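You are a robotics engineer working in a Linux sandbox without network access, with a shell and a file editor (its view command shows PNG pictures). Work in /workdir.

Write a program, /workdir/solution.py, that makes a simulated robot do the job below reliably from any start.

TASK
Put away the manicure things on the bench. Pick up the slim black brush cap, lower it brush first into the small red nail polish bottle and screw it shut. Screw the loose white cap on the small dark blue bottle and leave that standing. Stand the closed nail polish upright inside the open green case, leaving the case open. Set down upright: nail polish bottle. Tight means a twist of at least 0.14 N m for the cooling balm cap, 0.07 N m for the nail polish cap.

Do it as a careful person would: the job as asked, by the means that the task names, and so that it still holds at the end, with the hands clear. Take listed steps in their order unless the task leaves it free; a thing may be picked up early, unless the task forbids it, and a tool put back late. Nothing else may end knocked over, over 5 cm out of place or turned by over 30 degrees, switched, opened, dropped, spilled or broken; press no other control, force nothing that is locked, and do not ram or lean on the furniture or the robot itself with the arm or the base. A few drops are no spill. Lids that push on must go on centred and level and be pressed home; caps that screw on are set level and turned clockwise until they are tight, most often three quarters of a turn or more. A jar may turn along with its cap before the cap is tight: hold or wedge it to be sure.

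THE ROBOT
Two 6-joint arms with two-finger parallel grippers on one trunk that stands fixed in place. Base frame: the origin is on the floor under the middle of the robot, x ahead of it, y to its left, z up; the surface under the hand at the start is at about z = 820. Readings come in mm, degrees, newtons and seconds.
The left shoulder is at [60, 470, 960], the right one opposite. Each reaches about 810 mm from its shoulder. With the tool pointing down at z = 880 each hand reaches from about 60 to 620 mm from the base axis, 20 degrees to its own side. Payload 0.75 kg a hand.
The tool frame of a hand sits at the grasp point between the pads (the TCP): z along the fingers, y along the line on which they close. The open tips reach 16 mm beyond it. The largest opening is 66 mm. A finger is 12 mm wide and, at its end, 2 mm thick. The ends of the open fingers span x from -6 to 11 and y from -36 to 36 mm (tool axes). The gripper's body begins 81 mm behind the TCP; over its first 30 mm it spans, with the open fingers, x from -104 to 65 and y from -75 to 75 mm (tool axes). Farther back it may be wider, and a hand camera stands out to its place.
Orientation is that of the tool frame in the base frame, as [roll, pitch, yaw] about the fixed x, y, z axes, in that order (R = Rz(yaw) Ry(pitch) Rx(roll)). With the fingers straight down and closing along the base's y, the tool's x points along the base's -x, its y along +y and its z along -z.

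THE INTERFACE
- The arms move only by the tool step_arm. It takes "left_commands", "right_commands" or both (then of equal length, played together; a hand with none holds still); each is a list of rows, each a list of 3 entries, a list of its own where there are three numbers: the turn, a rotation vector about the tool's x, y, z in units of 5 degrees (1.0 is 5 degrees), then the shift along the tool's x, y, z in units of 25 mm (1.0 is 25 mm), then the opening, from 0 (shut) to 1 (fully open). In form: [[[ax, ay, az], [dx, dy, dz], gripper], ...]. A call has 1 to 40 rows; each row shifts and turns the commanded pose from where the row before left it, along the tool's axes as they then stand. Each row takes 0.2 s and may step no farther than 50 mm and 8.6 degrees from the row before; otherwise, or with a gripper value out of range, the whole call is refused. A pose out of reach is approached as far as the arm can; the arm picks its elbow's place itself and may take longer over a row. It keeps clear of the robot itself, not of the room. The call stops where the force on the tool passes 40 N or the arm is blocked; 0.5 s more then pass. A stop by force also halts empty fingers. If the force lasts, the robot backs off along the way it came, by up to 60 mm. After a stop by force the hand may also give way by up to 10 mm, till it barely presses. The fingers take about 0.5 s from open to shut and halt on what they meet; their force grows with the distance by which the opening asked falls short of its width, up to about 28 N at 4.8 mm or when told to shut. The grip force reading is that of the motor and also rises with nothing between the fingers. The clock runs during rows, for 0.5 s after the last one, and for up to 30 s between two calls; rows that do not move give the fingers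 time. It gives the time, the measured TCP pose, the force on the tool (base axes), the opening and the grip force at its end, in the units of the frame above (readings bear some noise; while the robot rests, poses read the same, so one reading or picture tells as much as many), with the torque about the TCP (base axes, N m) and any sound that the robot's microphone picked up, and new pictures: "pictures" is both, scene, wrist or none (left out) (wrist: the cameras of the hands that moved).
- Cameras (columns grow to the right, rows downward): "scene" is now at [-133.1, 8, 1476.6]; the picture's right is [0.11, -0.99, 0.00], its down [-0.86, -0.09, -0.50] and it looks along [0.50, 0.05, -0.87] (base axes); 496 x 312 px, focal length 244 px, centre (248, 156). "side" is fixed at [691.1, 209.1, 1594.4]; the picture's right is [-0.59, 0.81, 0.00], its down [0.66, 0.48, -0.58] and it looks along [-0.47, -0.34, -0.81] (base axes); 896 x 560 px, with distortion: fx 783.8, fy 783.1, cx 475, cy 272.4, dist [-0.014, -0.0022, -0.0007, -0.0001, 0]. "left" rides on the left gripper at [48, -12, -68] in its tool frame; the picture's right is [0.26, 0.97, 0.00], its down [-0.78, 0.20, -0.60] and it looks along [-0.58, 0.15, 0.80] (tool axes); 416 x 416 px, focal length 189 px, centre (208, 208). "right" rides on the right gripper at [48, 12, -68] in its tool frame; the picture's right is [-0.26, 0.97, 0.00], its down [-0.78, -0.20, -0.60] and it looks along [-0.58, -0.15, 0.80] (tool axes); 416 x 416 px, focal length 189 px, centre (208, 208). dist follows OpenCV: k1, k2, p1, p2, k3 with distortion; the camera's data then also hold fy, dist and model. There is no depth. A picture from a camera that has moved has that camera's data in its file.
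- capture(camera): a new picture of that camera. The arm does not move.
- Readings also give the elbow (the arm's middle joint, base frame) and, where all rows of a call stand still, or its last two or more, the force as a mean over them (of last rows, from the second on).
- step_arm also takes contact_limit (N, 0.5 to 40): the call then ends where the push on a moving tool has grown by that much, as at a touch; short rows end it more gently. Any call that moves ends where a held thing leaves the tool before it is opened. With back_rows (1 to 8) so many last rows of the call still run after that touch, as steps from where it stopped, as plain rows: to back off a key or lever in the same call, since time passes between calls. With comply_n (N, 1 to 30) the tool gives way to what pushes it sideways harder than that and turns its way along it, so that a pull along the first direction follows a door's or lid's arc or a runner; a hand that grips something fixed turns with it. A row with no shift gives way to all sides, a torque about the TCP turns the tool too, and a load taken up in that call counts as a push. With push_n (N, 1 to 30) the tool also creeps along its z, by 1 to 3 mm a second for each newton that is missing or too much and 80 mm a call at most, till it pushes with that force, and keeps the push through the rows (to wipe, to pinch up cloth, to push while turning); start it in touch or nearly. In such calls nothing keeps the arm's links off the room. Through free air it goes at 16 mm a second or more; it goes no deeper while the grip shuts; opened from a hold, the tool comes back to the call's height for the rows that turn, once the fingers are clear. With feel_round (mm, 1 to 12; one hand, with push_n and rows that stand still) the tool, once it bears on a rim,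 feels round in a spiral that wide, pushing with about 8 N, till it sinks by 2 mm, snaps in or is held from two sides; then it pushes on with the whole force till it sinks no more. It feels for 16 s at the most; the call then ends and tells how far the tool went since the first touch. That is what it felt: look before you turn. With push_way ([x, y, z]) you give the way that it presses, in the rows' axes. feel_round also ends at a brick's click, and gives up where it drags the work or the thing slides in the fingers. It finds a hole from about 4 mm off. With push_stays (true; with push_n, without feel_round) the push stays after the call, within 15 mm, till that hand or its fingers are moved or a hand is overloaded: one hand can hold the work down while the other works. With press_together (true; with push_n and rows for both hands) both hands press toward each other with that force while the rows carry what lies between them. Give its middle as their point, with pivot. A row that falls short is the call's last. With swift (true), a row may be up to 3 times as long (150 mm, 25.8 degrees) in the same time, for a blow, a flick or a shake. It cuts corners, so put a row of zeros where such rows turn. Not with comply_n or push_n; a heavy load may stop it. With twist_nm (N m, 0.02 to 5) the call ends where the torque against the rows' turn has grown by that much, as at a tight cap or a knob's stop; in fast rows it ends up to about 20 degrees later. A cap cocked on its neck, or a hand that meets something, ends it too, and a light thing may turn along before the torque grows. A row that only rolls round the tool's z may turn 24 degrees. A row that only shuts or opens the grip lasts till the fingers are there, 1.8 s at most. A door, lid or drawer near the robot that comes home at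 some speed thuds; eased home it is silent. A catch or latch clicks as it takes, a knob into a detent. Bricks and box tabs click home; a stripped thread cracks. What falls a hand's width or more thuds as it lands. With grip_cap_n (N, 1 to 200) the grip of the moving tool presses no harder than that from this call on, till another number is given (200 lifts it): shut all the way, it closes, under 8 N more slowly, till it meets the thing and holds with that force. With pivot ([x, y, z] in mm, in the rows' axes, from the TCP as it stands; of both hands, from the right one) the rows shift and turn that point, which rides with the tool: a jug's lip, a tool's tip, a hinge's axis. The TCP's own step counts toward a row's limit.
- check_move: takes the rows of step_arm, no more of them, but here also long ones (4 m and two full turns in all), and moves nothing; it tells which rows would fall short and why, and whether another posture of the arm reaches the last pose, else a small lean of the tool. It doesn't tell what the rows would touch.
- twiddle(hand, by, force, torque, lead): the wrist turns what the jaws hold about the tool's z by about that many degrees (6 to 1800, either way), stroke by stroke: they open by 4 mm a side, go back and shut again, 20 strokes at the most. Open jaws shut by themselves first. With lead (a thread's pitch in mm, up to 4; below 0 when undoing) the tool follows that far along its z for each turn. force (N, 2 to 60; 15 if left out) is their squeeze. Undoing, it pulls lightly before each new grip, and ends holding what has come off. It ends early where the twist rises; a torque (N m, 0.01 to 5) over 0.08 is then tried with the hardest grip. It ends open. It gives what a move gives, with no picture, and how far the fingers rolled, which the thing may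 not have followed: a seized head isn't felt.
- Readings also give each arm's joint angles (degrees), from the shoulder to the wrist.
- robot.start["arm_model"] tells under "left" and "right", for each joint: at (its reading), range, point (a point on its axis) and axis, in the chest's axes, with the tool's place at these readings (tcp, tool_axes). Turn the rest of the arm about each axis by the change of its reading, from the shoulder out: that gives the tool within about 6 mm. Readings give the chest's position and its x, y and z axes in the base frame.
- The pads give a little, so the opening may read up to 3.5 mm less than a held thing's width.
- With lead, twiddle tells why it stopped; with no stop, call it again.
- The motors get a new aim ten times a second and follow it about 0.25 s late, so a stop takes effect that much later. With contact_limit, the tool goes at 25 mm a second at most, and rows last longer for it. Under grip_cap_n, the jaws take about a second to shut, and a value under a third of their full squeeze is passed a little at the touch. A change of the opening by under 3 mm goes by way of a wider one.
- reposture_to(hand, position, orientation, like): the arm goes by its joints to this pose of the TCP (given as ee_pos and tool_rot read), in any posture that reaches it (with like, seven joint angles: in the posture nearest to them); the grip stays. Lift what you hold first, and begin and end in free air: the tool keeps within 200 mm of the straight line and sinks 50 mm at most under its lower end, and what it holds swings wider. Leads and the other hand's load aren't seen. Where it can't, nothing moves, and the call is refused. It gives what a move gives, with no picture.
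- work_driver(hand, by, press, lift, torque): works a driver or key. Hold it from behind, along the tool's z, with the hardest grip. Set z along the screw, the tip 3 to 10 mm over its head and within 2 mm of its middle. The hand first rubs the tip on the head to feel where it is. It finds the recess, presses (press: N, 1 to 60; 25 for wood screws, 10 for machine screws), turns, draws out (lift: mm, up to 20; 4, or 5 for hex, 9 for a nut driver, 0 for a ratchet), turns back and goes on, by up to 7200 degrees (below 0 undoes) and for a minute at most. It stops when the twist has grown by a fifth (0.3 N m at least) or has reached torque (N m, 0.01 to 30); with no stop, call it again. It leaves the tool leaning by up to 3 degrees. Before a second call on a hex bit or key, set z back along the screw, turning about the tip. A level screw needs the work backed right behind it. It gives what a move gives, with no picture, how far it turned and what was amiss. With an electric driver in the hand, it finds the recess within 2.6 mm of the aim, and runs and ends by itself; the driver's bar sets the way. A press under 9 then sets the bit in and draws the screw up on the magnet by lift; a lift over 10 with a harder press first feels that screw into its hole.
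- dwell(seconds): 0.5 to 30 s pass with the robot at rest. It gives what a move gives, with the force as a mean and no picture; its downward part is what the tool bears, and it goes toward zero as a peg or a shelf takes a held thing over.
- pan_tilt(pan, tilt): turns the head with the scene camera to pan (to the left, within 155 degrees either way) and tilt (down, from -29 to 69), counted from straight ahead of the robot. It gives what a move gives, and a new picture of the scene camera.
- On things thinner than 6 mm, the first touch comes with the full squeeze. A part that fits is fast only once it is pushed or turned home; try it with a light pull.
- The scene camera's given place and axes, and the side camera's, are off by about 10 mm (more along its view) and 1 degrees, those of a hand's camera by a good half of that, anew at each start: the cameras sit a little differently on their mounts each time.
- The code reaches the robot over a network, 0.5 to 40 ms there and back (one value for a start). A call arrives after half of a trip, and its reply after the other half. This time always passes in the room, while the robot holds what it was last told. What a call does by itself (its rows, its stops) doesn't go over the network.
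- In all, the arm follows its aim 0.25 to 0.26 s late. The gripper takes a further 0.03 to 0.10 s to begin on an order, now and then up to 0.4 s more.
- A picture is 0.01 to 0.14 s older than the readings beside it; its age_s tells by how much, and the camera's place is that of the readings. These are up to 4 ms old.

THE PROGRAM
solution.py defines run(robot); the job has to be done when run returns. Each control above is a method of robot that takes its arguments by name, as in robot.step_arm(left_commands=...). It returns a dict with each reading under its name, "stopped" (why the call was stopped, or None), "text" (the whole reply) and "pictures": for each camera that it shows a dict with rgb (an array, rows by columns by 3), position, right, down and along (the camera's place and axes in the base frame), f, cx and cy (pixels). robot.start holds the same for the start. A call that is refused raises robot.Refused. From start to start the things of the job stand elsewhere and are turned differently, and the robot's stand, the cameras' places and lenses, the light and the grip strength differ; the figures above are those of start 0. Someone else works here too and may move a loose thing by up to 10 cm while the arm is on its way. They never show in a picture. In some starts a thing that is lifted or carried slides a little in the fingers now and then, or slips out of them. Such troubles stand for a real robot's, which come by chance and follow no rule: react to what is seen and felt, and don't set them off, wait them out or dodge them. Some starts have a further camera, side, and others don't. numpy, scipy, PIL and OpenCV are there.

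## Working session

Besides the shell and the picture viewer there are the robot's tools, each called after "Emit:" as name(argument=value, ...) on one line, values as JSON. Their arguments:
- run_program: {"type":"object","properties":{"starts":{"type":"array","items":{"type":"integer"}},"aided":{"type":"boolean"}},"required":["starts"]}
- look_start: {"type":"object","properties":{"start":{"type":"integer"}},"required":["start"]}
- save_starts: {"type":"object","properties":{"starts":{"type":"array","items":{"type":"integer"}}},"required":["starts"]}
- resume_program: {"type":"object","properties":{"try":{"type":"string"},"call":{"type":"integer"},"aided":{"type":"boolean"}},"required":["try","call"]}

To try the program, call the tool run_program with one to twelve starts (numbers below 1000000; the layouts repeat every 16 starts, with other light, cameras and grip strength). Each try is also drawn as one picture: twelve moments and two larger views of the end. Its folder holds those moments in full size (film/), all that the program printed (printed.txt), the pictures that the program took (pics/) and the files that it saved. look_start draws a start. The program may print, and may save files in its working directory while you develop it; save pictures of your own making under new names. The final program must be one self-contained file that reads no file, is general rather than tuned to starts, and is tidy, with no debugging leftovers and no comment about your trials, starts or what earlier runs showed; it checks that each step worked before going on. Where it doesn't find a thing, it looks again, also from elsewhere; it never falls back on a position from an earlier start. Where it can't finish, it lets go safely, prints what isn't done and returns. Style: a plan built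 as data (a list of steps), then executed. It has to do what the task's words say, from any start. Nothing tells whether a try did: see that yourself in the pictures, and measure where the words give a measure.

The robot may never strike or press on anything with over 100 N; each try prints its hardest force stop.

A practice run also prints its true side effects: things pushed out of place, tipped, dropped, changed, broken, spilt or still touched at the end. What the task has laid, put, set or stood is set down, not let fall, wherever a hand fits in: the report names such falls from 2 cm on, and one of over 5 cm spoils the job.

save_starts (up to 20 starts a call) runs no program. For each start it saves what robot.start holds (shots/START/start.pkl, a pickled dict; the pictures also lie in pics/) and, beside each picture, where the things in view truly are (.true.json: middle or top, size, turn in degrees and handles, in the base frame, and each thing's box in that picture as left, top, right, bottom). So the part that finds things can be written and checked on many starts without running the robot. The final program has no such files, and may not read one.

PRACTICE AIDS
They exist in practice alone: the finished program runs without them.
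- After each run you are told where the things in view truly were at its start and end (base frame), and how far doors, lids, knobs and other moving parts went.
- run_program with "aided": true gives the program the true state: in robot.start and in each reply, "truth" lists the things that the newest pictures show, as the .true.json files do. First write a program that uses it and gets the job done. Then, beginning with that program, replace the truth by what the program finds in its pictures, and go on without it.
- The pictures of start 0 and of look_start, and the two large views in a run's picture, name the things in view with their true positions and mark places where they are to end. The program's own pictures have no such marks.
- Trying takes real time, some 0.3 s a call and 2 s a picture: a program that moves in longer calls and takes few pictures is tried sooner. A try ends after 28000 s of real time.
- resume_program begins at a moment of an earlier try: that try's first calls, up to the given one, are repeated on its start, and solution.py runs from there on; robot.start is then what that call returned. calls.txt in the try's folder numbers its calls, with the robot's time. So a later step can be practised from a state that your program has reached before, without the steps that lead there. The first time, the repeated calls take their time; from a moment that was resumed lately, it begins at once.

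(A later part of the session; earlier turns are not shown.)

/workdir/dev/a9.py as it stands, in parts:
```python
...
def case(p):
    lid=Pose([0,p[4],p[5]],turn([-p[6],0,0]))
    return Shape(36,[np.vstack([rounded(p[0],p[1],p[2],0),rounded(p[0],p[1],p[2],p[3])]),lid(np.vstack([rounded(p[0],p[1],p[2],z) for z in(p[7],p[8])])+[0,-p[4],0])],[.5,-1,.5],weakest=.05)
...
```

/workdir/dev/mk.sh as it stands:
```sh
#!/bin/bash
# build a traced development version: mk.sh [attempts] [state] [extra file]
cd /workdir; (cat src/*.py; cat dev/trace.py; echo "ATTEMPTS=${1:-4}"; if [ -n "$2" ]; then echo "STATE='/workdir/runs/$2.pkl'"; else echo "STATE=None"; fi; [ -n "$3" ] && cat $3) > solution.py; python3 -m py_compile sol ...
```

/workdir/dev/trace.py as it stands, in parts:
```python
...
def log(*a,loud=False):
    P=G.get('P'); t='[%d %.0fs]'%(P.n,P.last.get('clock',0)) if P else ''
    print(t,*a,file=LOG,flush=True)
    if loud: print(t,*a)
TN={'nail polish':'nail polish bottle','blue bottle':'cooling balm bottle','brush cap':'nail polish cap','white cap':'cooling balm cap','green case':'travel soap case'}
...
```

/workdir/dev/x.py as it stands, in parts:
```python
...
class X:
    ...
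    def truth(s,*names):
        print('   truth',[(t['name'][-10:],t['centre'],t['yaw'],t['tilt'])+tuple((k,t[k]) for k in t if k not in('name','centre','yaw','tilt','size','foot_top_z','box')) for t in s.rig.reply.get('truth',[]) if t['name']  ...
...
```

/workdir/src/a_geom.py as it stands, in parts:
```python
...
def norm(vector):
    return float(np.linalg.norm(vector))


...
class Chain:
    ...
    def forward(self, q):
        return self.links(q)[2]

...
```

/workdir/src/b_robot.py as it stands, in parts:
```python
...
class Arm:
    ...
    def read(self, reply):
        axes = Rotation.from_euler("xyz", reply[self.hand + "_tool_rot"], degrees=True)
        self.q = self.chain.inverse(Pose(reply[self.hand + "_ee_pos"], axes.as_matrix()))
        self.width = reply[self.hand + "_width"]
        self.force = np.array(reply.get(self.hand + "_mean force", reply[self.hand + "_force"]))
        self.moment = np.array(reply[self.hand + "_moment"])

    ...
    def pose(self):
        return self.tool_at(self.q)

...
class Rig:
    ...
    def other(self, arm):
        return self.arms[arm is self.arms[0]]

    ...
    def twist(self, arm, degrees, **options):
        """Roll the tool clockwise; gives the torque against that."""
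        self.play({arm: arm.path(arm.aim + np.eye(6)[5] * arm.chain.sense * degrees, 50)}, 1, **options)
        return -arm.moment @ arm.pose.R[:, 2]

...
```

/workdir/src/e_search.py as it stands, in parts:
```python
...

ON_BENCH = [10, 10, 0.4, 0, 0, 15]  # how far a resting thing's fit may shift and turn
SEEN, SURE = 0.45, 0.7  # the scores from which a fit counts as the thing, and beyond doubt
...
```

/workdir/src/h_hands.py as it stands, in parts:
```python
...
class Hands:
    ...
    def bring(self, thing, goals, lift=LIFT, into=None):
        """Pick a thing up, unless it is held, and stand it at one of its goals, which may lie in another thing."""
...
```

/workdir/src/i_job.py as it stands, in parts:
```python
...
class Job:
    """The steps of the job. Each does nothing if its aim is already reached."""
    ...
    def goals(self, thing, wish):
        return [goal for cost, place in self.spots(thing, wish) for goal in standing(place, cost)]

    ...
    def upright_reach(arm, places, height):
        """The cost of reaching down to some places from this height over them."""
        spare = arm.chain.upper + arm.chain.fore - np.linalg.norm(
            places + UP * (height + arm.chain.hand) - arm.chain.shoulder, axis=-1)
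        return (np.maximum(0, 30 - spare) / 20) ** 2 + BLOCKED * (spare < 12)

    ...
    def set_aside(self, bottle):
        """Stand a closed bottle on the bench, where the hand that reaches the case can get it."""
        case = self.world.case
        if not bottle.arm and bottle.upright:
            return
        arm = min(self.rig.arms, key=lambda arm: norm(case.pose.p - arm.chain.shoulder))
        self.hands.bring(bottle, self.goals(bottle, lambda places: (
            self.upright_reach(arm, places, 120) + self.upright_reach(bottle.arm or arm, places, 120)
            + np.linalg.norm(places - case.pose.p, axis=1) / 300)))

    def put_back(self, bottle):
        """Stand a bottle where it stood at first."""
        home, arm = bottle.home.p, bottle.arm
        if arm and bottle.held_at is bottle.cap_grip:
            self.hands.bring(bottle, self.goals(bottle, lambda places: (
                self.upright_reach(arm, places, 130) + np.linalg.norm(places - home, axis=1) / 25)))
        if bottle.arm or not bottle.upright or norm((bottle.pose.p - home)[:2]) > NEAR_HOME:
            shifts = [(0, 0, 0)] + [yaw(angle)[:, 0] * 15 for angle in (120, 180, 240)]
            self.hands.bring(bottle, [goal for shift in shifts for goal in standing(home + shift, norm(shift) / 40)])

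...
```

```bash
cd /workdir && cut -c1-190 runs/013_start0/log.txt
```

```text
[24 24s]  search True 16 nail polish [ 460.  -189.5    0.9] tilt0.0 | err[-2.  -4.5  4. ] tilt0 yaw-163.0
[24 24s]  search True 16 blue bottle [429.8 -15.8  -0.1] tilt0.0 | err[-0.2 -3.8  2.5] tilt0 yaw-52.0
[24 24s]  search True 16 brush cap [ 397.6 -203.8   -0.3] tilt0.0 | err[-2.4 -3.8  2. ] tilt0 yaw-90.0
[24 24s]  search True 16 white cap [340.1  -2.8  -1.3] tilt0.0 | err[ 0.1 -2.8  0.8] tilt0 yaw-90.0
[24 24s]  search True 16 green case [341.6 156.9  -0.2] tilt0.0 | err[ 2.6 -3.1  2.2] tilt0 yaw179.0
[24 24s] z 822.4 [-0.2 -3.8  2.4]
[24 24s] == make room for the nail polish
[24 24s]  plan nail polish 0.56 right lean24 q6 -141 h16 0.5s
[25 35s]   travel l [291.8 380.6 204.2] q6 -7 F[11. -5.  4.] w66.0 off [1.8 0.6 4.2] 0.1s
[27 44s]   travel r [ 434.4 -195.2   80. ] q6 -143 F[2. 1. 6.] w43.7 off [0.8 1.2 2. ] 0.2s
[28 44s]  fit 0.94 nail polish [ 459.8 -189.4    2.1] tilt0.0 | err[-2.  -0.7  2.9] tilt0 yaw-163.0 
[29 45s]   settle r [ 432.9 -196.5   77. ] q6 -146 F[ 8.  9. -0.] w43.7 off [-0.8  0.6 -2.3]
[31 48s]   settle r [ 454.  -191.    34.4] q6 -145 F[-10.  -8.   2.] w43.7 off [0.4 0.3 1.7]
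[32 49s]   settle r [ 456.5 -190.3   24.2] q6 -144 F[-9. -7.  4.] w43.7 off [-0.6 -0.1 -0.3]
[33 50s]   grip r [ 457.9 -189.9   24.7] q6 -144 F[-10.  -8.   2.] w24.3
[35 57s]   travel r [ 407.6 -127.9   58.6] q6 -60 F[2. 2. 5.] w24.3 off [3.6 0.4 8. ] 0.1s
[36 57s]  fit 0.81 nail polish [ 410.8 -130.7   37. ] tilt3.6 inhand[ 1.2 -0.2 -0.2] a23.9 w24.3 | err[-0.9 -0.4  2.7] tilt1 yaw120.0 
[37 58s]   settle r [ 401.1 -127.1   29.2] q6 -57 F[3. 2. 4.] w24.3 off [-0.6  0.1  0.6]
[40 61s]   lower False r [ 402.5 -126.2   24.4] q6 -57 F[ 2.  8. 19.] w24.3
[41 64s]   grip r [ 402.4 -126.    24.9] q6 -57 F[-1. -2. -0.] w44.4
[43 66s]  fit 0.69 nail polish [ 404.5 -128.9    1.2] tilt0.0 | err[-1.3 -0.2  2. ] tilt0 yaw121.0 
[43 66s] == lower the brush cap into the nail polish
[43 66s]  plan brush cap 0.10 right lean0 q6 -7 h45 0.4s
[44 71s]   travel r [ 396.7 -200.8  118.7] q6 -7 F[1. 2. 6.] w32.1 off [-0.9  3.   6.9] 0.1s
[45 71s]  fit 0.77 brush cap [ 397.7 -203.6   -0.4] tilt0.0 | err[-2.1  0.2 -0.5] tilt0 yaw-90.0 
[46 72s]   settle r [ 397.3 -203.9  112.6] q6 -7 F[1. 1. 5.] w32.1 off [-0.4 -0.3  1. ]
[47 73s]   settle r [ 397.4 -204.4   60.4] q6 -7 F[2. 2. 6.] w32.1 off [-0.3 -0.8 -0.2]
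[48 74s]   settle r [ 398.3 -203.8   52.5] q6 -7 F[2. 1. 6.] w32.1 off [ 0.6 -0.2  0.9]
[49 75s]   grip r [ 397.9 -203.5   52.1] q6 -7 F[1. 1. 7.] w14.1
[51 84s]   travel r [ 405.8 -128.7  123.4] q6 -165 F[3. 4. 4.] w14.0 off [ 1.5  0.3 12.2] 0.2s
[52 84s]  fit 0.76 nail polish [ 404.7 -128.8    1.2] tilt0.0 | err[-1.1 -0.1  2. ] tilt0 yaw121.0 
[53 90s]   travel l [240.2 -80.8  66.4] q6 87 F[-0. -5.  6.] w66.0 off [ 3.7 -0.5 -3.6] 0.1s
[55 90s]  fit 0.88 brush cap [ 407.5 -128.4   64.5] tilt1.3 inhand[0.6 0.1 6.3] a0.2 w14.0 | err[-0.9  0.2  0.3] tilt1 yaw75.0 
[55 90s]  fit 0.84 nail polish [ 404.5 -128.9    1. ] tilt0.0 | err[-1.3 -0.2  1.8] tilt0 yaw121.0 
[64 97s]   settle r [ 401.7 -130.1   97.3] q6 -165 F[5. 4. 4.] w14.0 off [-0.8 -0.4 -1.5]
[66 97s]  fit 0.83 brush cap [ 403.2 -129.4   38.6] tilt1.3 inhand[ 0.2 -0.   6.7] a0.3 w14.0 | err[-1.2  0.1 -0.6] tilt1 yaw75.0 
[66 97s]  fit 0.83 nail polish [ 404.9 -128.8    1.1] tilt0.0 | err[-0.9 -0.   1.9] tilt0 yaw121.0 
[69 99s]   settle r [ 403.  -129.6   99.3] q6 -165 F[-12. -11.  -3.] w14.0 off [-0.2  0.1 -0.1]
[71 99s]  fit 0.77 brush cap [ 404.6 -128.5   40.5] tilt1.8 inhand[ 0.1 -0.1  6.8] a0.3 w14.0 | err[-1.9 -0.3 -0.7] tilt1 yaw75.0 
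[71 99s]  fit 0.82 nail polish [ 404.6 -129.     0.8] tilt0.0 | err[-1.2 -0.3  1.6] tilt0 yaw121.0 
[73 101s]   settle r [ 403.2 -130.5   91.5] q6 -165 F[4. 4. 5.] w14.0 off [ 0.3 -0.3  0.4]
[74 102s]   settle r [ 403.3 -130.    82.2] q6 -165 F[2. 2. 5.] w14.0 off [0.6 0.3 0.1]
[75 103s]   settle r [ 402.4 -130.9   76.1] q6 -165 F[2. 2. 6.] w14.0 off [-0.3 -0.7  0.5]
[77 105s]   lower True r [ 404.5 -129.    68.7] q6 -165 F[10. 10. 11.] w14.0
[79 105s]  fit 0.53 brush cap [ 405.5 -129.4   10.2] tilt0.8 inhand[0.1 0.2 6.6] a2.8 w14.0 | err[-1.5 -0.3  0. ] tilt1 yaw75.0 
[79 105s] == screw the brush cap on
[80 107s]   grip r [ 404.4 -129.    68.9] q6 -165 F[2. 3. 1.] w32.9
[82 109s]  fit 0.70 nail polish [ 404.8 -128.9    0.1] tilt0.0 | err[-2.  -0.1  0.8] tilt0 yaw122.0 
[82 109s]  plan nail polish 0.02 right lean0 q6 -164 h54 0.0s
[83 115s]   travel l [286.9 379.  196.9] q6 -7 F[11. -5.  3.] w66.0 off [-3.1 -1.  -3.1] 0.1s
[84 116s]   travel r [ 404.2 -129.1  126.6] q6 -164 F[-12. -11.  -3.] w32.9 off [-0.6 -0.2  5.6] 0.0s
[85 116s]  fit 0.65 nail polish [ 404.6 -128.8    0. ] tilt0.0 | err[-2.2 -0.1  0.8] tilt0 yaw122.0 
[86 117s]   settle r [ 405.  -128.8  122. ] q6 -166 F[-12. -12.  -1.] w32.9 off [0.4 0.1 0.9]
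[87 119s]   settle r [ 405.4 -128.6   71.1] q6 -166 F[2. 3. 6.] w32.9 off [0.8 0.2 1.1]
[89 121s]   settle r [ 404.8 -128.7   60.5] q6 -166 F[3. 2. 6.] w32.9 off [ 0.1  0.2 -0.5]
[90 122s]   grip r [ 404.8 -128.7   60. ] q6 -166 F[4. 3. 7.] w14.1
[91 128s]   travel l [238.2 -80.8  64.9] q6 87 F[ 0. -5.  5.] w66.0 off [ 1.7 -0.5 -5.1] 0.1s
[93 138s]   twist 332 r [ 408.1 -128.1   57.4] q6 165 F[-2. -4. 12.] w14.1 T 0.09
[96 139s] == tighten the brush cap
[97 146s]   travel l [289.7 381.  197.2] q6 -8 F[12. -5.  4.] w66.0 off [-0.3  1.  -2.8] 0.1s
[99 158s]   travel r [354.9  20.3 130.9] q6 -167 F[12. 14. -2.] w14.1 off [-0.   0.  -8.2] 0.4s
[100 162s]   travel l [361.1  98.9 145.3] q6 89 F[-10.   9.  -0.] w44.0 off [ 0.6  1.2 -2.3] 0.1s
[102 162s]  fit 0.78 nail polish [360.   60.6  89.8] tilt44.3 inhand[ 1.5  0.4 -2.6] a1.6 w14.1 | err[ 1.   0.  -0.5] tilt44 yaw-90.0 
[103 164s]   settle l [357.2  96.2 144.4] q6 84 F[15. -9. -1.] w44.0 off [ 1.9 -1.4 -3.3]
[105 166s]   settle l [357.6  61.3 113.8] q6 82 F[-11.  10.   1.] w44.0 off [-0.4  0.3  1.5]
[106 167s]   settle l [358.6  54.9 107.1] q6 82 F[-10.  11.   2.] w44.0 off [0.  0.4 1.1]
[107 168s]   grip l [359.6  54.5 106.9] q6 81 F[-10.  11.   2.] w24.3
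[108 169s]   twist 5 r [354.6  19.4 132.6] q6 -163 F[-0.  1. -6.] w14.1 T 0.26
[109 170s]   twist 2 r [354.7  19.3 132.7] q6 -161 F[ 2.  2. -6.] w14.1 T 0.09
[110 171s]   twist 5 r [354.7  19.3 132.8] q6 -156 F[-1. -1. -6.] w14.1 T 0.08
[111 172s]   twist 5 r [354.8  19.2 133. ] q6 -151 F[ 2.  1. -5.] w14.1 T 0.24
[112 173s]   twist 2 r [355.   19.1 133. ] q6 -150 F[ 5.  4. -4.] w14.1 T 0.16
[113 174s]   twist 2 r [355.   19.  133.1] q6 -148 F[ 6.  5. -4.] w14.0 T 0.22
[114 175s]   twist 2 r [355.   19.  133.1] q6 -146 F[ 5.  3. -6.] w14.0 T 0.17
[115 176s]   grip l [359.8  53.5 106.7] q6 81 F[-9.  9.  0.] w44.2
[116 178s] == set the nail polish down
[117 182s]   travel l [286.7 380.2 203.9] q6 -6 F[11. -6.  4.] w44.2 off [-3.3  0.2  3.9] 0.1s
[117 182s] TROUBLE the hand can't bring the nail polish to its place
[117 182s] == make room for the nail polish
[117 182s] == lower the brush cap into the nail polish
[117 182s] == screw the brush cap on
[117 182s] == tighten the brush cap
[117 182s] == set the nail polish down
[117 182s] TROUBLE the hand can't bring the nail polish to its place
```

View /workdir/runs/013_start0/sheet0.png

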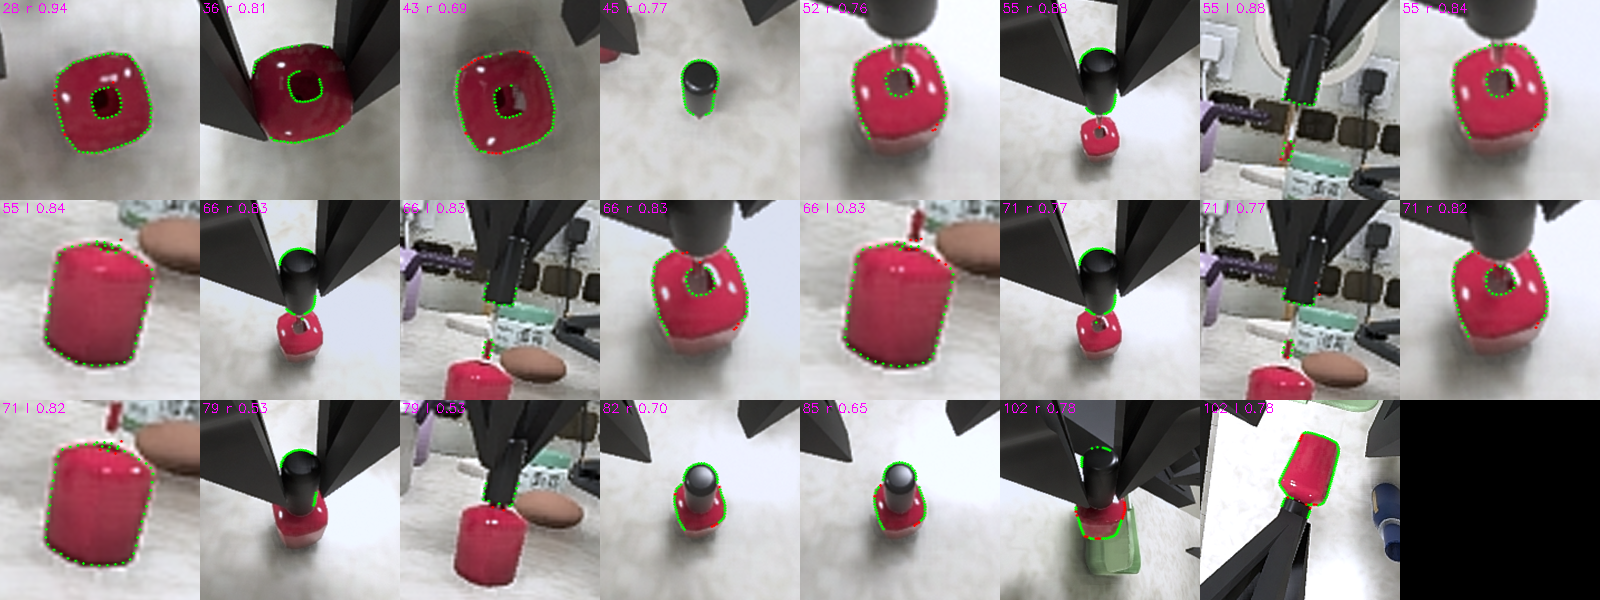

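```bash
cd /workdir && python3 - <<'E'
p='src/e_search.py'; s=open(p).read()
s=s.replace("ON_BENCH = [10, 10, 0.4, 0, 0, 15]","ON_BENCH = [10, 10, 0, 0, 0, 15]"); open(p,'w').write(s)
p='src/i_job.py'; s=open(p).read()
old=s[s.index("        arm = min(self.rig.arms, key=lambda arm: norm(case.pose.p - arm.chain.shoulder))"):s.index("    def put_back")]
new='''        shoulder = min((arm.chain.shoulder for arm in self.rig.arms), key=lambda place: norm(case.pose.p - place))
        self.hands.bring(bottle, self.goals(bottle, lambda places: (
            (np.maximum(0, np.linalg.norm(places - shoulder, axis=1) - 560) / 90) ** 2
            + (self.upright_reach(bottle.arm, places, 120) if bottle.arm else 0)
            + np.linalg.norm(places - case.pose.p, axis=1) / 300)))

'''
s=s.replace(old,new); open(p,'w').write(s)
p='src/b_robot.py'; s=open(p).read()
s=s.replace("return -arm.moment @ arm.pose.R[:, 2]","return -arm.moment @ arm.chain.forward(arm.q).R[:, 2]"); open(p,'w').write(s)
E
cat > dev/e11.py <<'E'
_tt=Job.turn_tight
def tt(self,bottle,arm):
    P=G['P']; o=self.rig.other(arm)
    for i in range(14):
        T=[self.rig.twist(arm,2.5)]; H=[]; ax=arm.chain.forward(arm.q).R[:,2]
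        for k in range(4):
            r=P.dwell(seconds=0.5); arm.read(r); o.read(r); T.append(-arm.moment@ax); H.append(o.moment@ax)
        log('q6 %.2f'%arm.q[5],' '.join('%.2f'%t for t in T),'| holder %.2f'%np.mean(H),P.truth[TN[bottle.name]]['yaw'],P.truth[TN[bottle.cap.name]]['yaw'],'hq',o.q.round(1))
    log(r['text'])
    return True
Job.turn_tight=tt
E
dev/mk.sh 2 013_start0/state_96 dev/e11.py; head -c 600 runs/013_start0/calls.txt; sed -n 96,98p runs/013_start0/calls.txt | cut -c1-200
```

```text
1 2.4 s step_arm
2 2.4 s capture
3 2.4 s capture
4 4.4 s step_arm
5 4.4 s capture
6 4.4 s capture
7 6.4 s step_arm
8 6.4 s capture
9 6.5 s capture
10 8.2 s step_arm
11 8.2 s capture
12 8.3 s capture
13 10.8 s step_arm
14 10.8 s capture
15 10.9 s capture
16 16.4 s step_arm
17 16.4 s capture
18 16.5 s capture
19 20.1 s step_arm
20 20.1 s capture
21 20.1 s capture
22 24.1 s step_arm
23 24.1 s capture
24 24.2 s capture
25 35.0 s step_arm
26 43.7 s step_arm
27 44.4 s step_arm
28 44.4 s capture
29 45.4 s step_arm
30 47.1 s step_arm
31 47.8 s step_arm
32 48.7 s step_arm
33 50.2 s step_arm
34 51.8 s s96 139.3 s capture
97 145.6 s step_arm
98 154.6 s step_arm
```

Emit:
resume_program(try="013_start0", call=96, aided=true)

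```text
start 0: the program ran to its end; ended at 358 s after 166 calls; force stops 0; side effects: blue vial/cap is still touched; picture: runs/014_start0/film.png
truly, at the start (base frame, mm): nail polish bottle middle [462.0, -185.0, 837.0], turned -163.0 degrees; cooling balm bottle middle [430.0, -12.0, 854.0], turned -52.0 degrees; travel soap case top [339.0, 160.0, 823.0], turned 179.0 degrees; travel soap case lid middle [338.0, 108.0, 887.0], turned to 120.0 degrees (shut 0.0, open 140.0); travel soap case middle [339.0, 160.0, 838.0], turned 179.0 degrees; cooling balm cap middle [340.0, 0.0, 829.0], turned -90.0 degrees; hand soap pump middle [554.0, 250.0, 975.0], slid to -0.0 (shut 0.0, open 12.0); nail polish cap middle [400.0, -200.0, 850.0], turned -90.0 degrees; hand soap bottle middle [565.0, 250.0, 886.0], turned -90.0 degrees; mouthwash cap middle [555.0, 370.0, 982.0], turned -90.0 degrees; mouthwash bottle middle [555.0, 370.0, 904.0], turned -90.0 degrees; lipstick cap middle [540.0, -270.0, 871.0], turned -90.0 degrees; wax pot middle [590.0, -72.0, 864.0], turned -110.0 degrees; nail tip stand middle [640.0, 155.0, 833.0], turned -90.0 degrees; makeup sponge middle [555.0, -200.0, 834.0]; lipstick middle [540.0, -270.0, 853.0], turned -90.0 degrees
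truly, at the end (base frame, mm): nail polish bottle middle [316.0, -65.0, 837.0], turned 168.0 degrees; cooling balm bottle middle [397.0, -54.0, 876.0], turned -4.0 degrees; travel soap case top [339.0, 160.0, 823.0], turned 179.0 degrees; cooling balm cap middle [397.0, -54.0, 907.0], turned -149.0 degrees; nail polish cap middle [316.0, -65.0, 858.0], turned -58.0 degrees; travel soap case lid middle [338.0, 108.0, 887.0], turned to 120.0 degrees (shut 0.0, open 140.0); travel soap case middle [339.0, 160.0, 838.0], turned 179.0 degrees; wax pot middle [590.0, -72.0, 864.0], turned -110.0 degrees; makeup sponge middle [555.0, -200.0, 834.0]; lipstick cap middle [540.0, -270.0, 871.0], turned -90.0 degrees; lipstick middle [540.0, -270.0, 853.0], turned -90.0 degrees; middle bench drawer middle [460.0, 149.0, 669.0], slid to 0.0 (shut 0.0, open 400.0); wax warmer dial middle [718.0, -45.0, 857.0], turned to 0.0 degrees (shut 0.0, open 180.0); face cream lid middle [680.0, -220.0, 866.0], turned -90.0 degrees; nail tip stand middle [640.0, 155.0, 833.0], turned -90.0 degrees; face cream jar middle [680.0, -220.0, 844.0], turned -90.0 degrees
truly, parts that move: travel soap case lid turns from 0 (shut) to 140 (open) degrees: 120 at the start, 120 to 120 on the way, 120 at the end; hand soap pump slides from 0 (shut) to 12 (open) mm: -0 at the start, -0 to -0 on the way, -0 at the end; sprung arm of the tongs turns from 0 (shut) to 12 (open) degrees: 12 at the start, 12 to 12 on the way, 12 at the end; right bench drawer slides from 0 (shut) to 400 (open) mm: 0 at the start, 0 to 0 on the way, 0 at the end; wax warmer dial turns from 0 (shut) to 180 (open) degrees: 0 at the start, 0 to 0 on the way, 0 at the end; middle bench drawer slides from 0 (shut) to 400 (open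) mm: 0 at the start, 0 to 0 on the way, 0 at the end
[256 343s] TROUBLE the white cap did not go onto the neck
[262 358s] TROUBLE the blue bottle is not where it was
```

```bash
cd /workdir && cut -c1-175 runs/014_start0/log.txt | grep -v "  twist" | head -150
```

```text
[96 139s] == make room for the nail polish
[96 139s] == lower the brush cap into the nail polish
[96 139s] == screw the brush cap on
[96 139s] == tighten the brush cap
[97 146s]   travel l [289.7 381.2 197.7] q6 -8 F[10. -5.  3.] w66.1 off [-0.3  1.2 -2.3] 0.1s
[99 158s]   travel r [355.1  20.  130.9] q6 -168 F[10. 11. -3.] w14.3 off [ 0.2 -0.3 -8.2] 0.4s
[100 162s]   travel l [361.   99.2 144.8] q6 89 F[-11.   9.  -1.] w43.9 off [ 0.6  1.8 -3.1] 0.1s
[102 162s]  fit 0.75 nail polish [360.2  60.6  90.4] tilt44.7 inhand[ 1.7  0.3 -2.7] a1.5 w14.3 | err[ 1.3 -0.1 -1. ] tilt45 yaw-90.0 
[103 163s]   settle l [359.2  96.3 146. ] q6 87 F[-3.  3. -7.] w43.9 off [-0.8 -0.7 -2.9]
[107 167s]   settle l [359.   61.2 112. ] q6 83 F[ 9. -7.  1.] w43.9 off [-0.4  0.4 -1. ]
[114 172s]   settle l [359.4  53.8 106.9] q6 82 F[ 5. -5.  1.] w43.9 off [ 0.2 -0.6  0.2]
[115 174s]   grip l [358.5  53.8 106.5] q6 82 F[ 4. -4.  2.] w24.1
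[120 179s] q6 -166.11 0.23 0.22 0.25 0.24 0.23 | holder -0.04 -90.0 47.0 hq [ 41.3  18.  104.2  59.   40.6  81.6]
[125 184s] q6 -162.93 0.07 0.03 0.02 -0.02 0.02 | holder -0.00 -90.0 44.0 hq [ 41.3  18.  104.2  59.   40.5  81.6]
[130 189s] q6 -160.86 0.05 0.09 0.06 0.05 0.06 | holder -0.01 -90.0 42.0 hq [ 41.3  18.  104.1  58.8  40.7  81.7]
[135 194s] q6 -158.31 0.25 0.24 0.21 0.22 0.19 | holder 0.06 -90.0 39.0 hq [ 41.3  18.  104.2  58.8  40.7  81.8]
[140 198s] q6 -155.29 0.09 0.06 0.06 0.04 0.03 | holder -0.03 -90.0 37.0 hq [ 41.4  17.9 104.2  58.8  40.6  81.8]
[145 203s] q6 -153.00 0.10 0.08 0.05 0.03 0.07 | holder -0.02 -90.0 35.0 hq [ 41.3  17.9 104.2  59.   40.7  81.8]
[150 208s] q6 -150.82 0.16 0.13 0.21 0.20 0.17 | holder 0.01 -90.0 33.0 hq [ 41.3  17.9 104.1  58.9  40.8  81.7]
[155 213s] q6 -148.29 0.17 0.15 0.12 0.10 0.13 | holder 0.06 -90.0 33.0 hq [ 41.3  17.9 104.2  58.9  40.8  81.7]
[160 218s] q6 -145.89 0.17 0.12 0.14 0.12 0.12 | holder 0.11 -90.0 33.0 hq [ 41.3  17.9 104.2  59.1  40.8  81.6]
[165 223s] q6 -143.54 0.15 0.10 0.10 0.11 0.10 | holder 0.11 -90.0 32.0 hq [ 41.3  17.9 104.2  59.1  40.8  81.6]
[170 228s] q6 -140.96 0.10 0.11 0.09 0.09 0.11 | holder 0.11 -90.0 33.0 hq [ 41.3  17.9 104.1  59.   40.8  81.7]
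[175 233s] q6 -138.23 0.12 0.11 0.11 0.09 0.09 | holder 0.09 -90.0 32.0 hq [ 41.3  17.8 104.2  59.1  40.7  81.7]
[180 238s] q6 -136.10 0.35 0.35 0.34 0.31 0.29 | holder 0.11 -90.0 32.0 hq [ 41.4  17.8 104.2  59.1  40.7  81.7]
[185 243s] q6 -133.38 0.12 0.15 0.08 0.12 0.09 | holder 0.12 -90.0 32.0 hq [ 41.4  17.8 104.2  59.1  40.7  81.7]
[185 243s] clock: 242.7
left_ee_pos: [358.4, 58.6, 931.2]
left_tool_rot: [-172.5, -46.2, -101.9]
left_force: [-0.7, -1.7, 3.0]
left_mean force: [0.6, -1.07, 3.04]
left_moment: [0.01, 0.1, -0.14]
left_width: 24.1
left_grasp_force: 28.2
left_joint angles: [41.3, 17.8, 0.0, 104.2, 59.1, 40.7, 81.6]
left_elbow: [171.8, 374.2, 1226.2]
right_ee_pos: [351.7, 24.8, 956.8]
right_tool_rot: [-135.4, 9.7, -18.3]
right_force: [0.3, 0.6, -4.8]
right_mean force: [0.14, 0.72, -5.07]
right_moment: [0.04, -0.17, -0.04]
right_width: 14.3
right_grasp_force: 27.9
right_joint angles: [52.6, 22.4, 0.0, 90.7, 40.5, 31.8, -133.5]
right_elbow: [162.6, -335.1, 1213.1]
chest position: [-0.1, 0.1, 960.2]
chest axes: [[1.0, 0.0, 0.0], [0.0, 1.0, 0.0], [0.0, 0.0, 1.0]]
head pan, tilt: [6.2, 59.9]
[186 244s]   grip l [357.5  53.9 107.8] q6 82 F[ 3. -3.  2.] w44.0
[187 246s] == set the nail polish down
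[188 250s]   travel l [290.4 381.5 203.2] q6 -7 F[11. -5.  4.] w44.0 off [0.4 1.5 3.2] 0.1s
[189 256s]   travel r [317.4 -68.3  86.5] q6 -1 F[ -9. -15.  -2.] w14.3 off [1.2 0.3 0.3] 0.1s
[190 256s]  fit 0.53 nail polish [317.1 -70.3  30.1] tilt1.2 inhand[ 2.6  0.1 -4.6] a2.5 w14.3 | err[-0.1 -0.6  1.9] tilt1 yaw169.0 
[191 258s]   settle r [316.1 -67.2  65. ] q6 -1 F[2. 2. 5.] w14.3 off [1.1 1.  1.7]
[194 260s]   lower True r [315.3 -67.7  57.2] q6 -1 F[ 5. 10. 15.] w14.3
[195 263s]   grip r [315.6 -67.8  57.5] q6 -1 F[ 1. -0.  1.] w32.9
[197 265s]  fit 0.63 nail polish [314.5 -67.8   0. ] tilt0.0 | err[-1.2  0.9  0.8] tilt0 yaw168.0 
[197 265s] == make room for the blue bottle
[197 265s]  plan blue bottle 0.19 right lean12 q6 7 h21 1.0s
[198 269s]   travel r [420.5 -24.5  95.8] q6 7 F[2. 3. 5.] w49.1 off [0.5 1.2 9.4] 0.1s
[199 269s]  fit 0.72 blue bottle [429.9 -15.8  -0.1] tilt0.0 | err[ 0.2 -0.   0.1] tilt0 yaw-52.0 
[200 270s]   settle r [419.8 -25.8  86.5] q6 7 F[2. 2. 5.] w49.1 off [-0.3 -0.1  0. ]
[202 272s]   settle r [428.1 -17.2  34.5] q6 7 F[-14. -17.  -0.] w49.1 off [ 0.5  0.9 -2.1]
[203 273s]   settle r [428.7 -16.7  28.4] q6 7 F[-12. -12.   3.] w49.1 off [-0.2  0.1  0.7]
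[204 274s]   grip r [429.1 -16.6  28.2] q6 7 F[-12. -15.   2.] w30.9
[206 279s]   travel r [396.7 -59.2  60.4] q6 -46 F[14. 17. -3.] w30.9 off [1.7 2.  4.1] 0.1s
[207 279s]  fit 0.63 blue bottle [396.7 -58.5  31.2] tilt1.5 inhand[1.5 0.2 1.1] a10.6 w30.9 | err[-0.3 -1.6  3.3] tilt1 yaw-7.0 
[210 282s]   settle r [395.1 -61.   36.5] q6 -47 F[-10. -13.   1.] w30.9 off [ 0.1 -0.1  0.2]
[213 285s]   lower False r [396.6 -59.3  32.6] q6 -48 F[13. 13.  9.] w30.9
[214 287s]   grip r [396.4 -59.4  32.7] q6 -48 F[-3. -3. -1.] w48.9
[216 289s]  fit 0.63 blue bottle [397.  -56.9   0. ] tilt0.0 | err[-0.7 -0.2  0.1] tilt0 yaw-7.0 
[216 289s] == put the white cap on the blue bottle
[216 289s]  plan white cap 0.31 right lean0 q6 149 h11 0.5s
[217 298s]   travel r [342.8  -2.4  84.8] q6 149 F[2. 3. 5.] w40.6 off [2.7 0.4 8.1] 0.1s
[218 298s]  fit 0.89 white cap [340.   -3.3  -1.3] tilt0.0 | err[ 0.2  0.4 -1.6] tilt0 yaw-90.0 
[219 299s]   settle r [339.7  -2.7  76.1] q6 149 F[-4. -8.  0.] w40.6 off [-0.2  0.6 -0.6]
[220 300s]   settle r [339.8  -2.8  27.1] q6 149 F[-3. -4.  3.] w40.6 off [-0.2  0.5  1.3]
[225 304s]   settle r [340.1  -3.7  16.8] q6 149 F[-12. -18.   1.] w40.6 off [ 0.1 -0.4  0. ]
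[226 305s]   grip r [340.1  -3.5  16.7] q6 149 F[ -8. -13.   1.] w21.7
[229 320s]   travel r [396.8 -56.3 111.1] q6 -159 F[14. 18.  2.] w21.7 off [-0.1  0.7  2.8] 0.8s
[230 320s]  fit 0.45 blue bottle [397.3 -57.    0. ] tilt0.0 | err[-0.5 -0.3  0.1] tilt0 yaw-7.0 
[231 325s]   travel l [228.8  64.2  67.1] q6 56 F[ 0. -2.  6.] w66.2 off [ 2.7 -0.4 -2.9] 0.1s
[233 325s]  fit 0.47 white cap [397.7 -55.7  95.3] tilt3.8 inhand[ 0.6  0.  -1.8] a3.5 w21.7 | err[-0.4  0.6 -0. ] tilt2 yaw-150.0 
[233 325s]  fit 0.56 blue bottle [397.3 -57.1   0. ] tilt0.0 | err[-0.5 -0.3  0.1] tilt0 yaw-7.0 
[242 333s]   settle r [396.7 -57.7  88.7] q6 -159 F[-12. -16.  -5.] w21.7 off [-0.1 -0.4  0.2]
[244 333s]  fit 0.47 white cap [397.4 -57.3  72.6] tilt1.0 inhand[ 0.8  0.  -2. ] a3.7 w21.7 | err[-0.5  0.3  0.3] tilt3 yaw-150.0 
[244 333s]  fit 0.58 blue bottle [397.5 -57.    0. ] tilt0.0 | err[-0.3 -0.2  0.1] tilt0 yaw-7.0 
[248 336s]   settle r [396.9 -57.3  84.1] q6 -159 F[13. 14. 15.] w21.7 off [0.2 0.3 3.8]
[250 338s]   settle r [396.9 -58.2  72. ] q6 -159 F[ 6.  8. 17.] w21.7 off [ 0.5 -0.4 -3. ]
[253 341s]   lower False r [397.4 -57.5  71.5] q6 -159 F[10. 10. 33.] w21.7
[255 341s]  fit 0.44 white cap [398.6 -57.   57.1] tilt1.1 inhand[ 1.3 -0.  -3.5] a2.3 w21.7 | err[0.8 0.9 0.8] tilt1 yaw-150.0 
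[256 343s] TROUBLE the white cap did not go onto the neck
[256 343s] == make room for the nail polish
[256 343s] == lower the brush cap into the nail polish
[256 343s] == screw the brush cap on
[256 343s] == tighten the brush cap
[256 343s] == set the nail polish down
[256 343s] == make room for the blue bottle
[256 343s] == put the white cap on the blue bottle
[257 348s]   travel l [286.8 380.4 193.7] q6 -6 F[  1.  -2. -10.] w66.2 off [-3.2  0.4 -6.3] 0.1s
[258 353s]   travel r [395.7 -58.6  92.5] q6 -160 F[13. 16.  1.] w21.7 off [ -0.6  -0.8 -12.2] 0.2s
[259 353s]  fit 0.49 blue bottle [392.4 -57.3   0. ] tilt0.0 | err[ -4.4   0.5 -20.9] tilt1 yaw-4.0 
[260 358s]   travel l [223.2  66.6  69.3] q6 57 F[-0. -3.  6.] w66.2 off [ 1.2  1.1 -0.7] 0.1s
[262 358s]  fit 0.46 white cap [397.  -57.4  79.2] tilt3.7 inhand[ 1.  -0.1 -3.7] a2.9 w21.7 | err[-0.2  0.   0.9] tilt1 yaw-149.0 
[262 358s]  fit 0.28 blue bottle [392.4 -57.3   0. ] tilt0.0 | err[ -4.4   0.5 -21.9] tilt1 yaw-4.0 FAIL
[262 358s] TROUBLE the blue bottle is not where it was
```

View /workdir/runs/014_start0/sheet0.png

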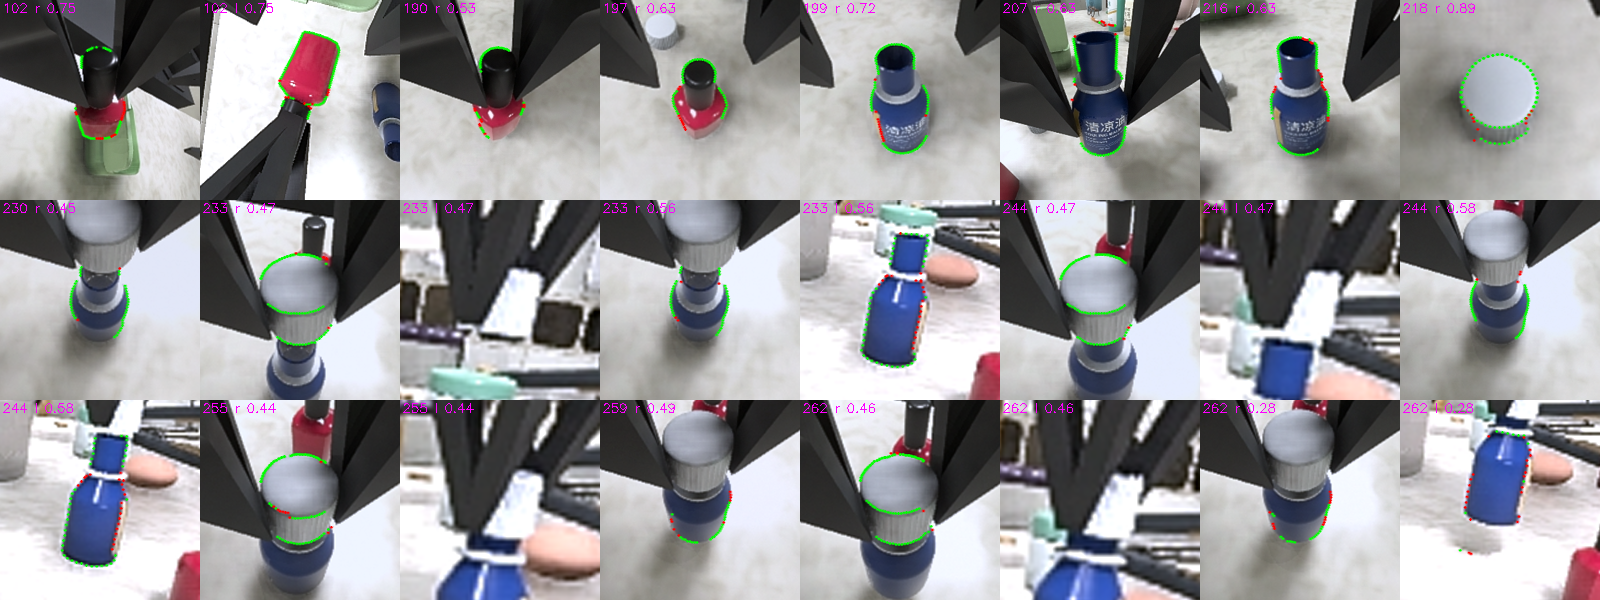

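```bash
cd /workdir && cut -c1-150 runs/011_start0/printed.txt | tail -22; cut -c1-150 runs/009_start0/printed.txt | tail -8; cut -c1-130 runs/010_start0/printed.txt | tail -16
```

```text
[  52.    6.   99.   39.   43. -132.] [ 53.  12.  97.  42.  41. 113.]
at -133 [1. 1. 5.] -0.06 66.1 [301, -13, 1015] -4/46 [300, 2, 1000] 1/46  
held -133 [-0. -0.  5.] -0.04 24.7 [301, -13, 1014] -3/46 [300, 2, 1000] 1/46  
STATE /workdir/dev/s0_air.pkl t 148.4
 -129 [ 1. -2.  4.] -0.12 24.7 [301, -13, 1014] -7/46 [300, 2, 1000] 1/46  
 -124 [-3. -4.  2.] -0.25 24.7 [301, -13, 1014] -10/46 [300, 2, 1000] 1/46  
 -119 [-1. -2.  4.] -0.11 24.7 [301, -13, 1014] -10/46 [300, 2, 1000] 1/46  
 -114 [-1. -2.  4.] -0.30 24.7 [301, -13, 1014] -10/46 [300, 2, 999] 1/46  
 -110 [2. 0. 7.] -0.34 24.7 [301, -13, 1014] -10/46 [300, 2, 999] 1/46  
 -104 [-2. -6.  1.] -0.14 24.7 [301, -13, 1014] -10/46 [300, 2, 999] 1/46  
 -99 [-0. -1.  3.] -0.28 24.7 [301, -13, 1014] -10/46 [300, 2, 999] 1/46  
 -95 [4. 2. 7.] -0.30 24.7 [301, -13, 1013] -10/46 [300, 2, 999] 1/46  
 -89 [-2. -4.  1.] -0.12 24.7 [301, -13, 1013] -10/46 [300, 2, 999] 1/46  
 -84 [-1. -6.  2.] -0.23 24.7 [301, -13, 1013] -10/46 [300, 2, 999] 1/46  
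 -80 [ 2. -1.  5.] -0.32 24.7 [301, -13, 1013] -10/46 [300, 2, 999] 1/46  
 -74 [-6. -9. -2.] -0.14 24.7 [301, -13, 1013] -10/46 [300, 2, 999] 1/46  
 -70 [ 0. -1.  5.] -0.34 24.7 [301, -13, 1013] -10/46 [300, 2, 999] 1/46  
 -64 [-2. -5.  2.] -0.30 24.7 [301, -13, 1013] -10/46 [300, 2, 999] 1/46  
 -60 [-2. -3.  1.] -0.30 24.7 [301, -13, 1013] -10/46 [300, 2, 999] 1/46  
 -54 [-6. -8. -1.] -0.17 24.7 [301, -13, 1013] -10/46 [300, 2, 999] 1/46  
 -50 [ 1. -1.  3.] -0.39 24.7 [301, -13, 1013] -10/46 [300, 2, 998] 1/46  
 -44 [-6. -8. -2.] -0.16 24.7 [301, -13, 1013] -10/46 [300, 1, 998] 1/46  
right_width: 14.4
right_grasp_force: 28.3
right_joint angles: [44.1, 44.8, 0.0, 56.0, -0.3, 76.6, -129.7]
right_elbow: [242.6, -292.4, 1130.6]
right joints allow a turn about the tool's z of: [300.0, -40.0]
chest position: [-0.4, 0.2, 960.2]
chest axes: [[1.0, 0.0, 0.0004], [0.0, 1.0, -0.0001], [-0.0004, 0.0001, 1.0]]
head pan, tilt: [6.2, 59.9]
push -130 [ 0.8  0.7 68.4] [10.  9. 13.] 0.00 [465, -85, 860] 3/0 [465, -86, 837] -162/0 
clock: 108.5
 -110 [ 1.2  1.2 68.1] [ 7.  6. 14.] 0.00 [465, -85, 860] -16/0 [465, -85, 837] -163/0 
 -90 [ 1.7  1.4 68.1] [ 1.  1. 12.] 0.03 [466, -85, 860] -36/1 [465, -85, 837] -164/0 
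 -70 [ 2.   1.7 67.8] [11. 11. 16.] 0.07 [466, -85, 860] -56/1 [466, -85, 837] -164/0 
 -50 [ 2.2  2.2 67.5] [ 6.  5. 15.] 0.06 [466, -85, 859] -77/0 [466, -85, 837] -165/0 
 -30 [ 2.7  2.5 67.1] [ 5.  4. 16.] 0.03 [466, -84, 859] -97/0 [466, -84, 837] -165/0 
 -10 [ 2.7  2.3 67. ] [-6. -7. 10.] 0.07 [466, -84, 859] -117/0 [466, -84, 837] -165/0 
 10 [ 3.3  2.3 66.6] [ 1. -0. 14.] 0.06 [466, -84, 859] -137/0 [466, -84, 837] -166/0 
 30 [ 3.5  2.  66.5] [ 5.  4. 14.] 0.06 [466, -84, 858] -157/1 [466, -84, 837] -166/0 
 50 [ 3.7  2.  66.4] [-2. -3. 10.] 0.06 [467, -84, 858] -176/1 [467, -83, 837] -175/1 
 70 [ 4.9  1.7 66.3] [-3. -5. 13.] 0.10 [468, -84, 858] 164/1 [468, -84, 837] 165/1 
 90 [ 5.3  1.3 66.2] [-1. -4. 13.] 0.10 [469, -84, 858] 144/1 [469, -84, 837] 147/1 
 110 [ 5.2  1.3 66. ] [ 3.  0. 14.] 0.10 [469, -84, 858] 125/1 [469, -84, 837] 131/0 
 130 [ 5.   1.4 65.7] [ 1. -1. 16.] 0.08 [469, -84, 858] 105/1 [469, -84, 837] 111/0 
 150 [ 4.2  1.5 65.7] [ 3.  1. 15.] 0.08 [468, -84, 858] 85/0 [468, -84, 837] 92/0 
```

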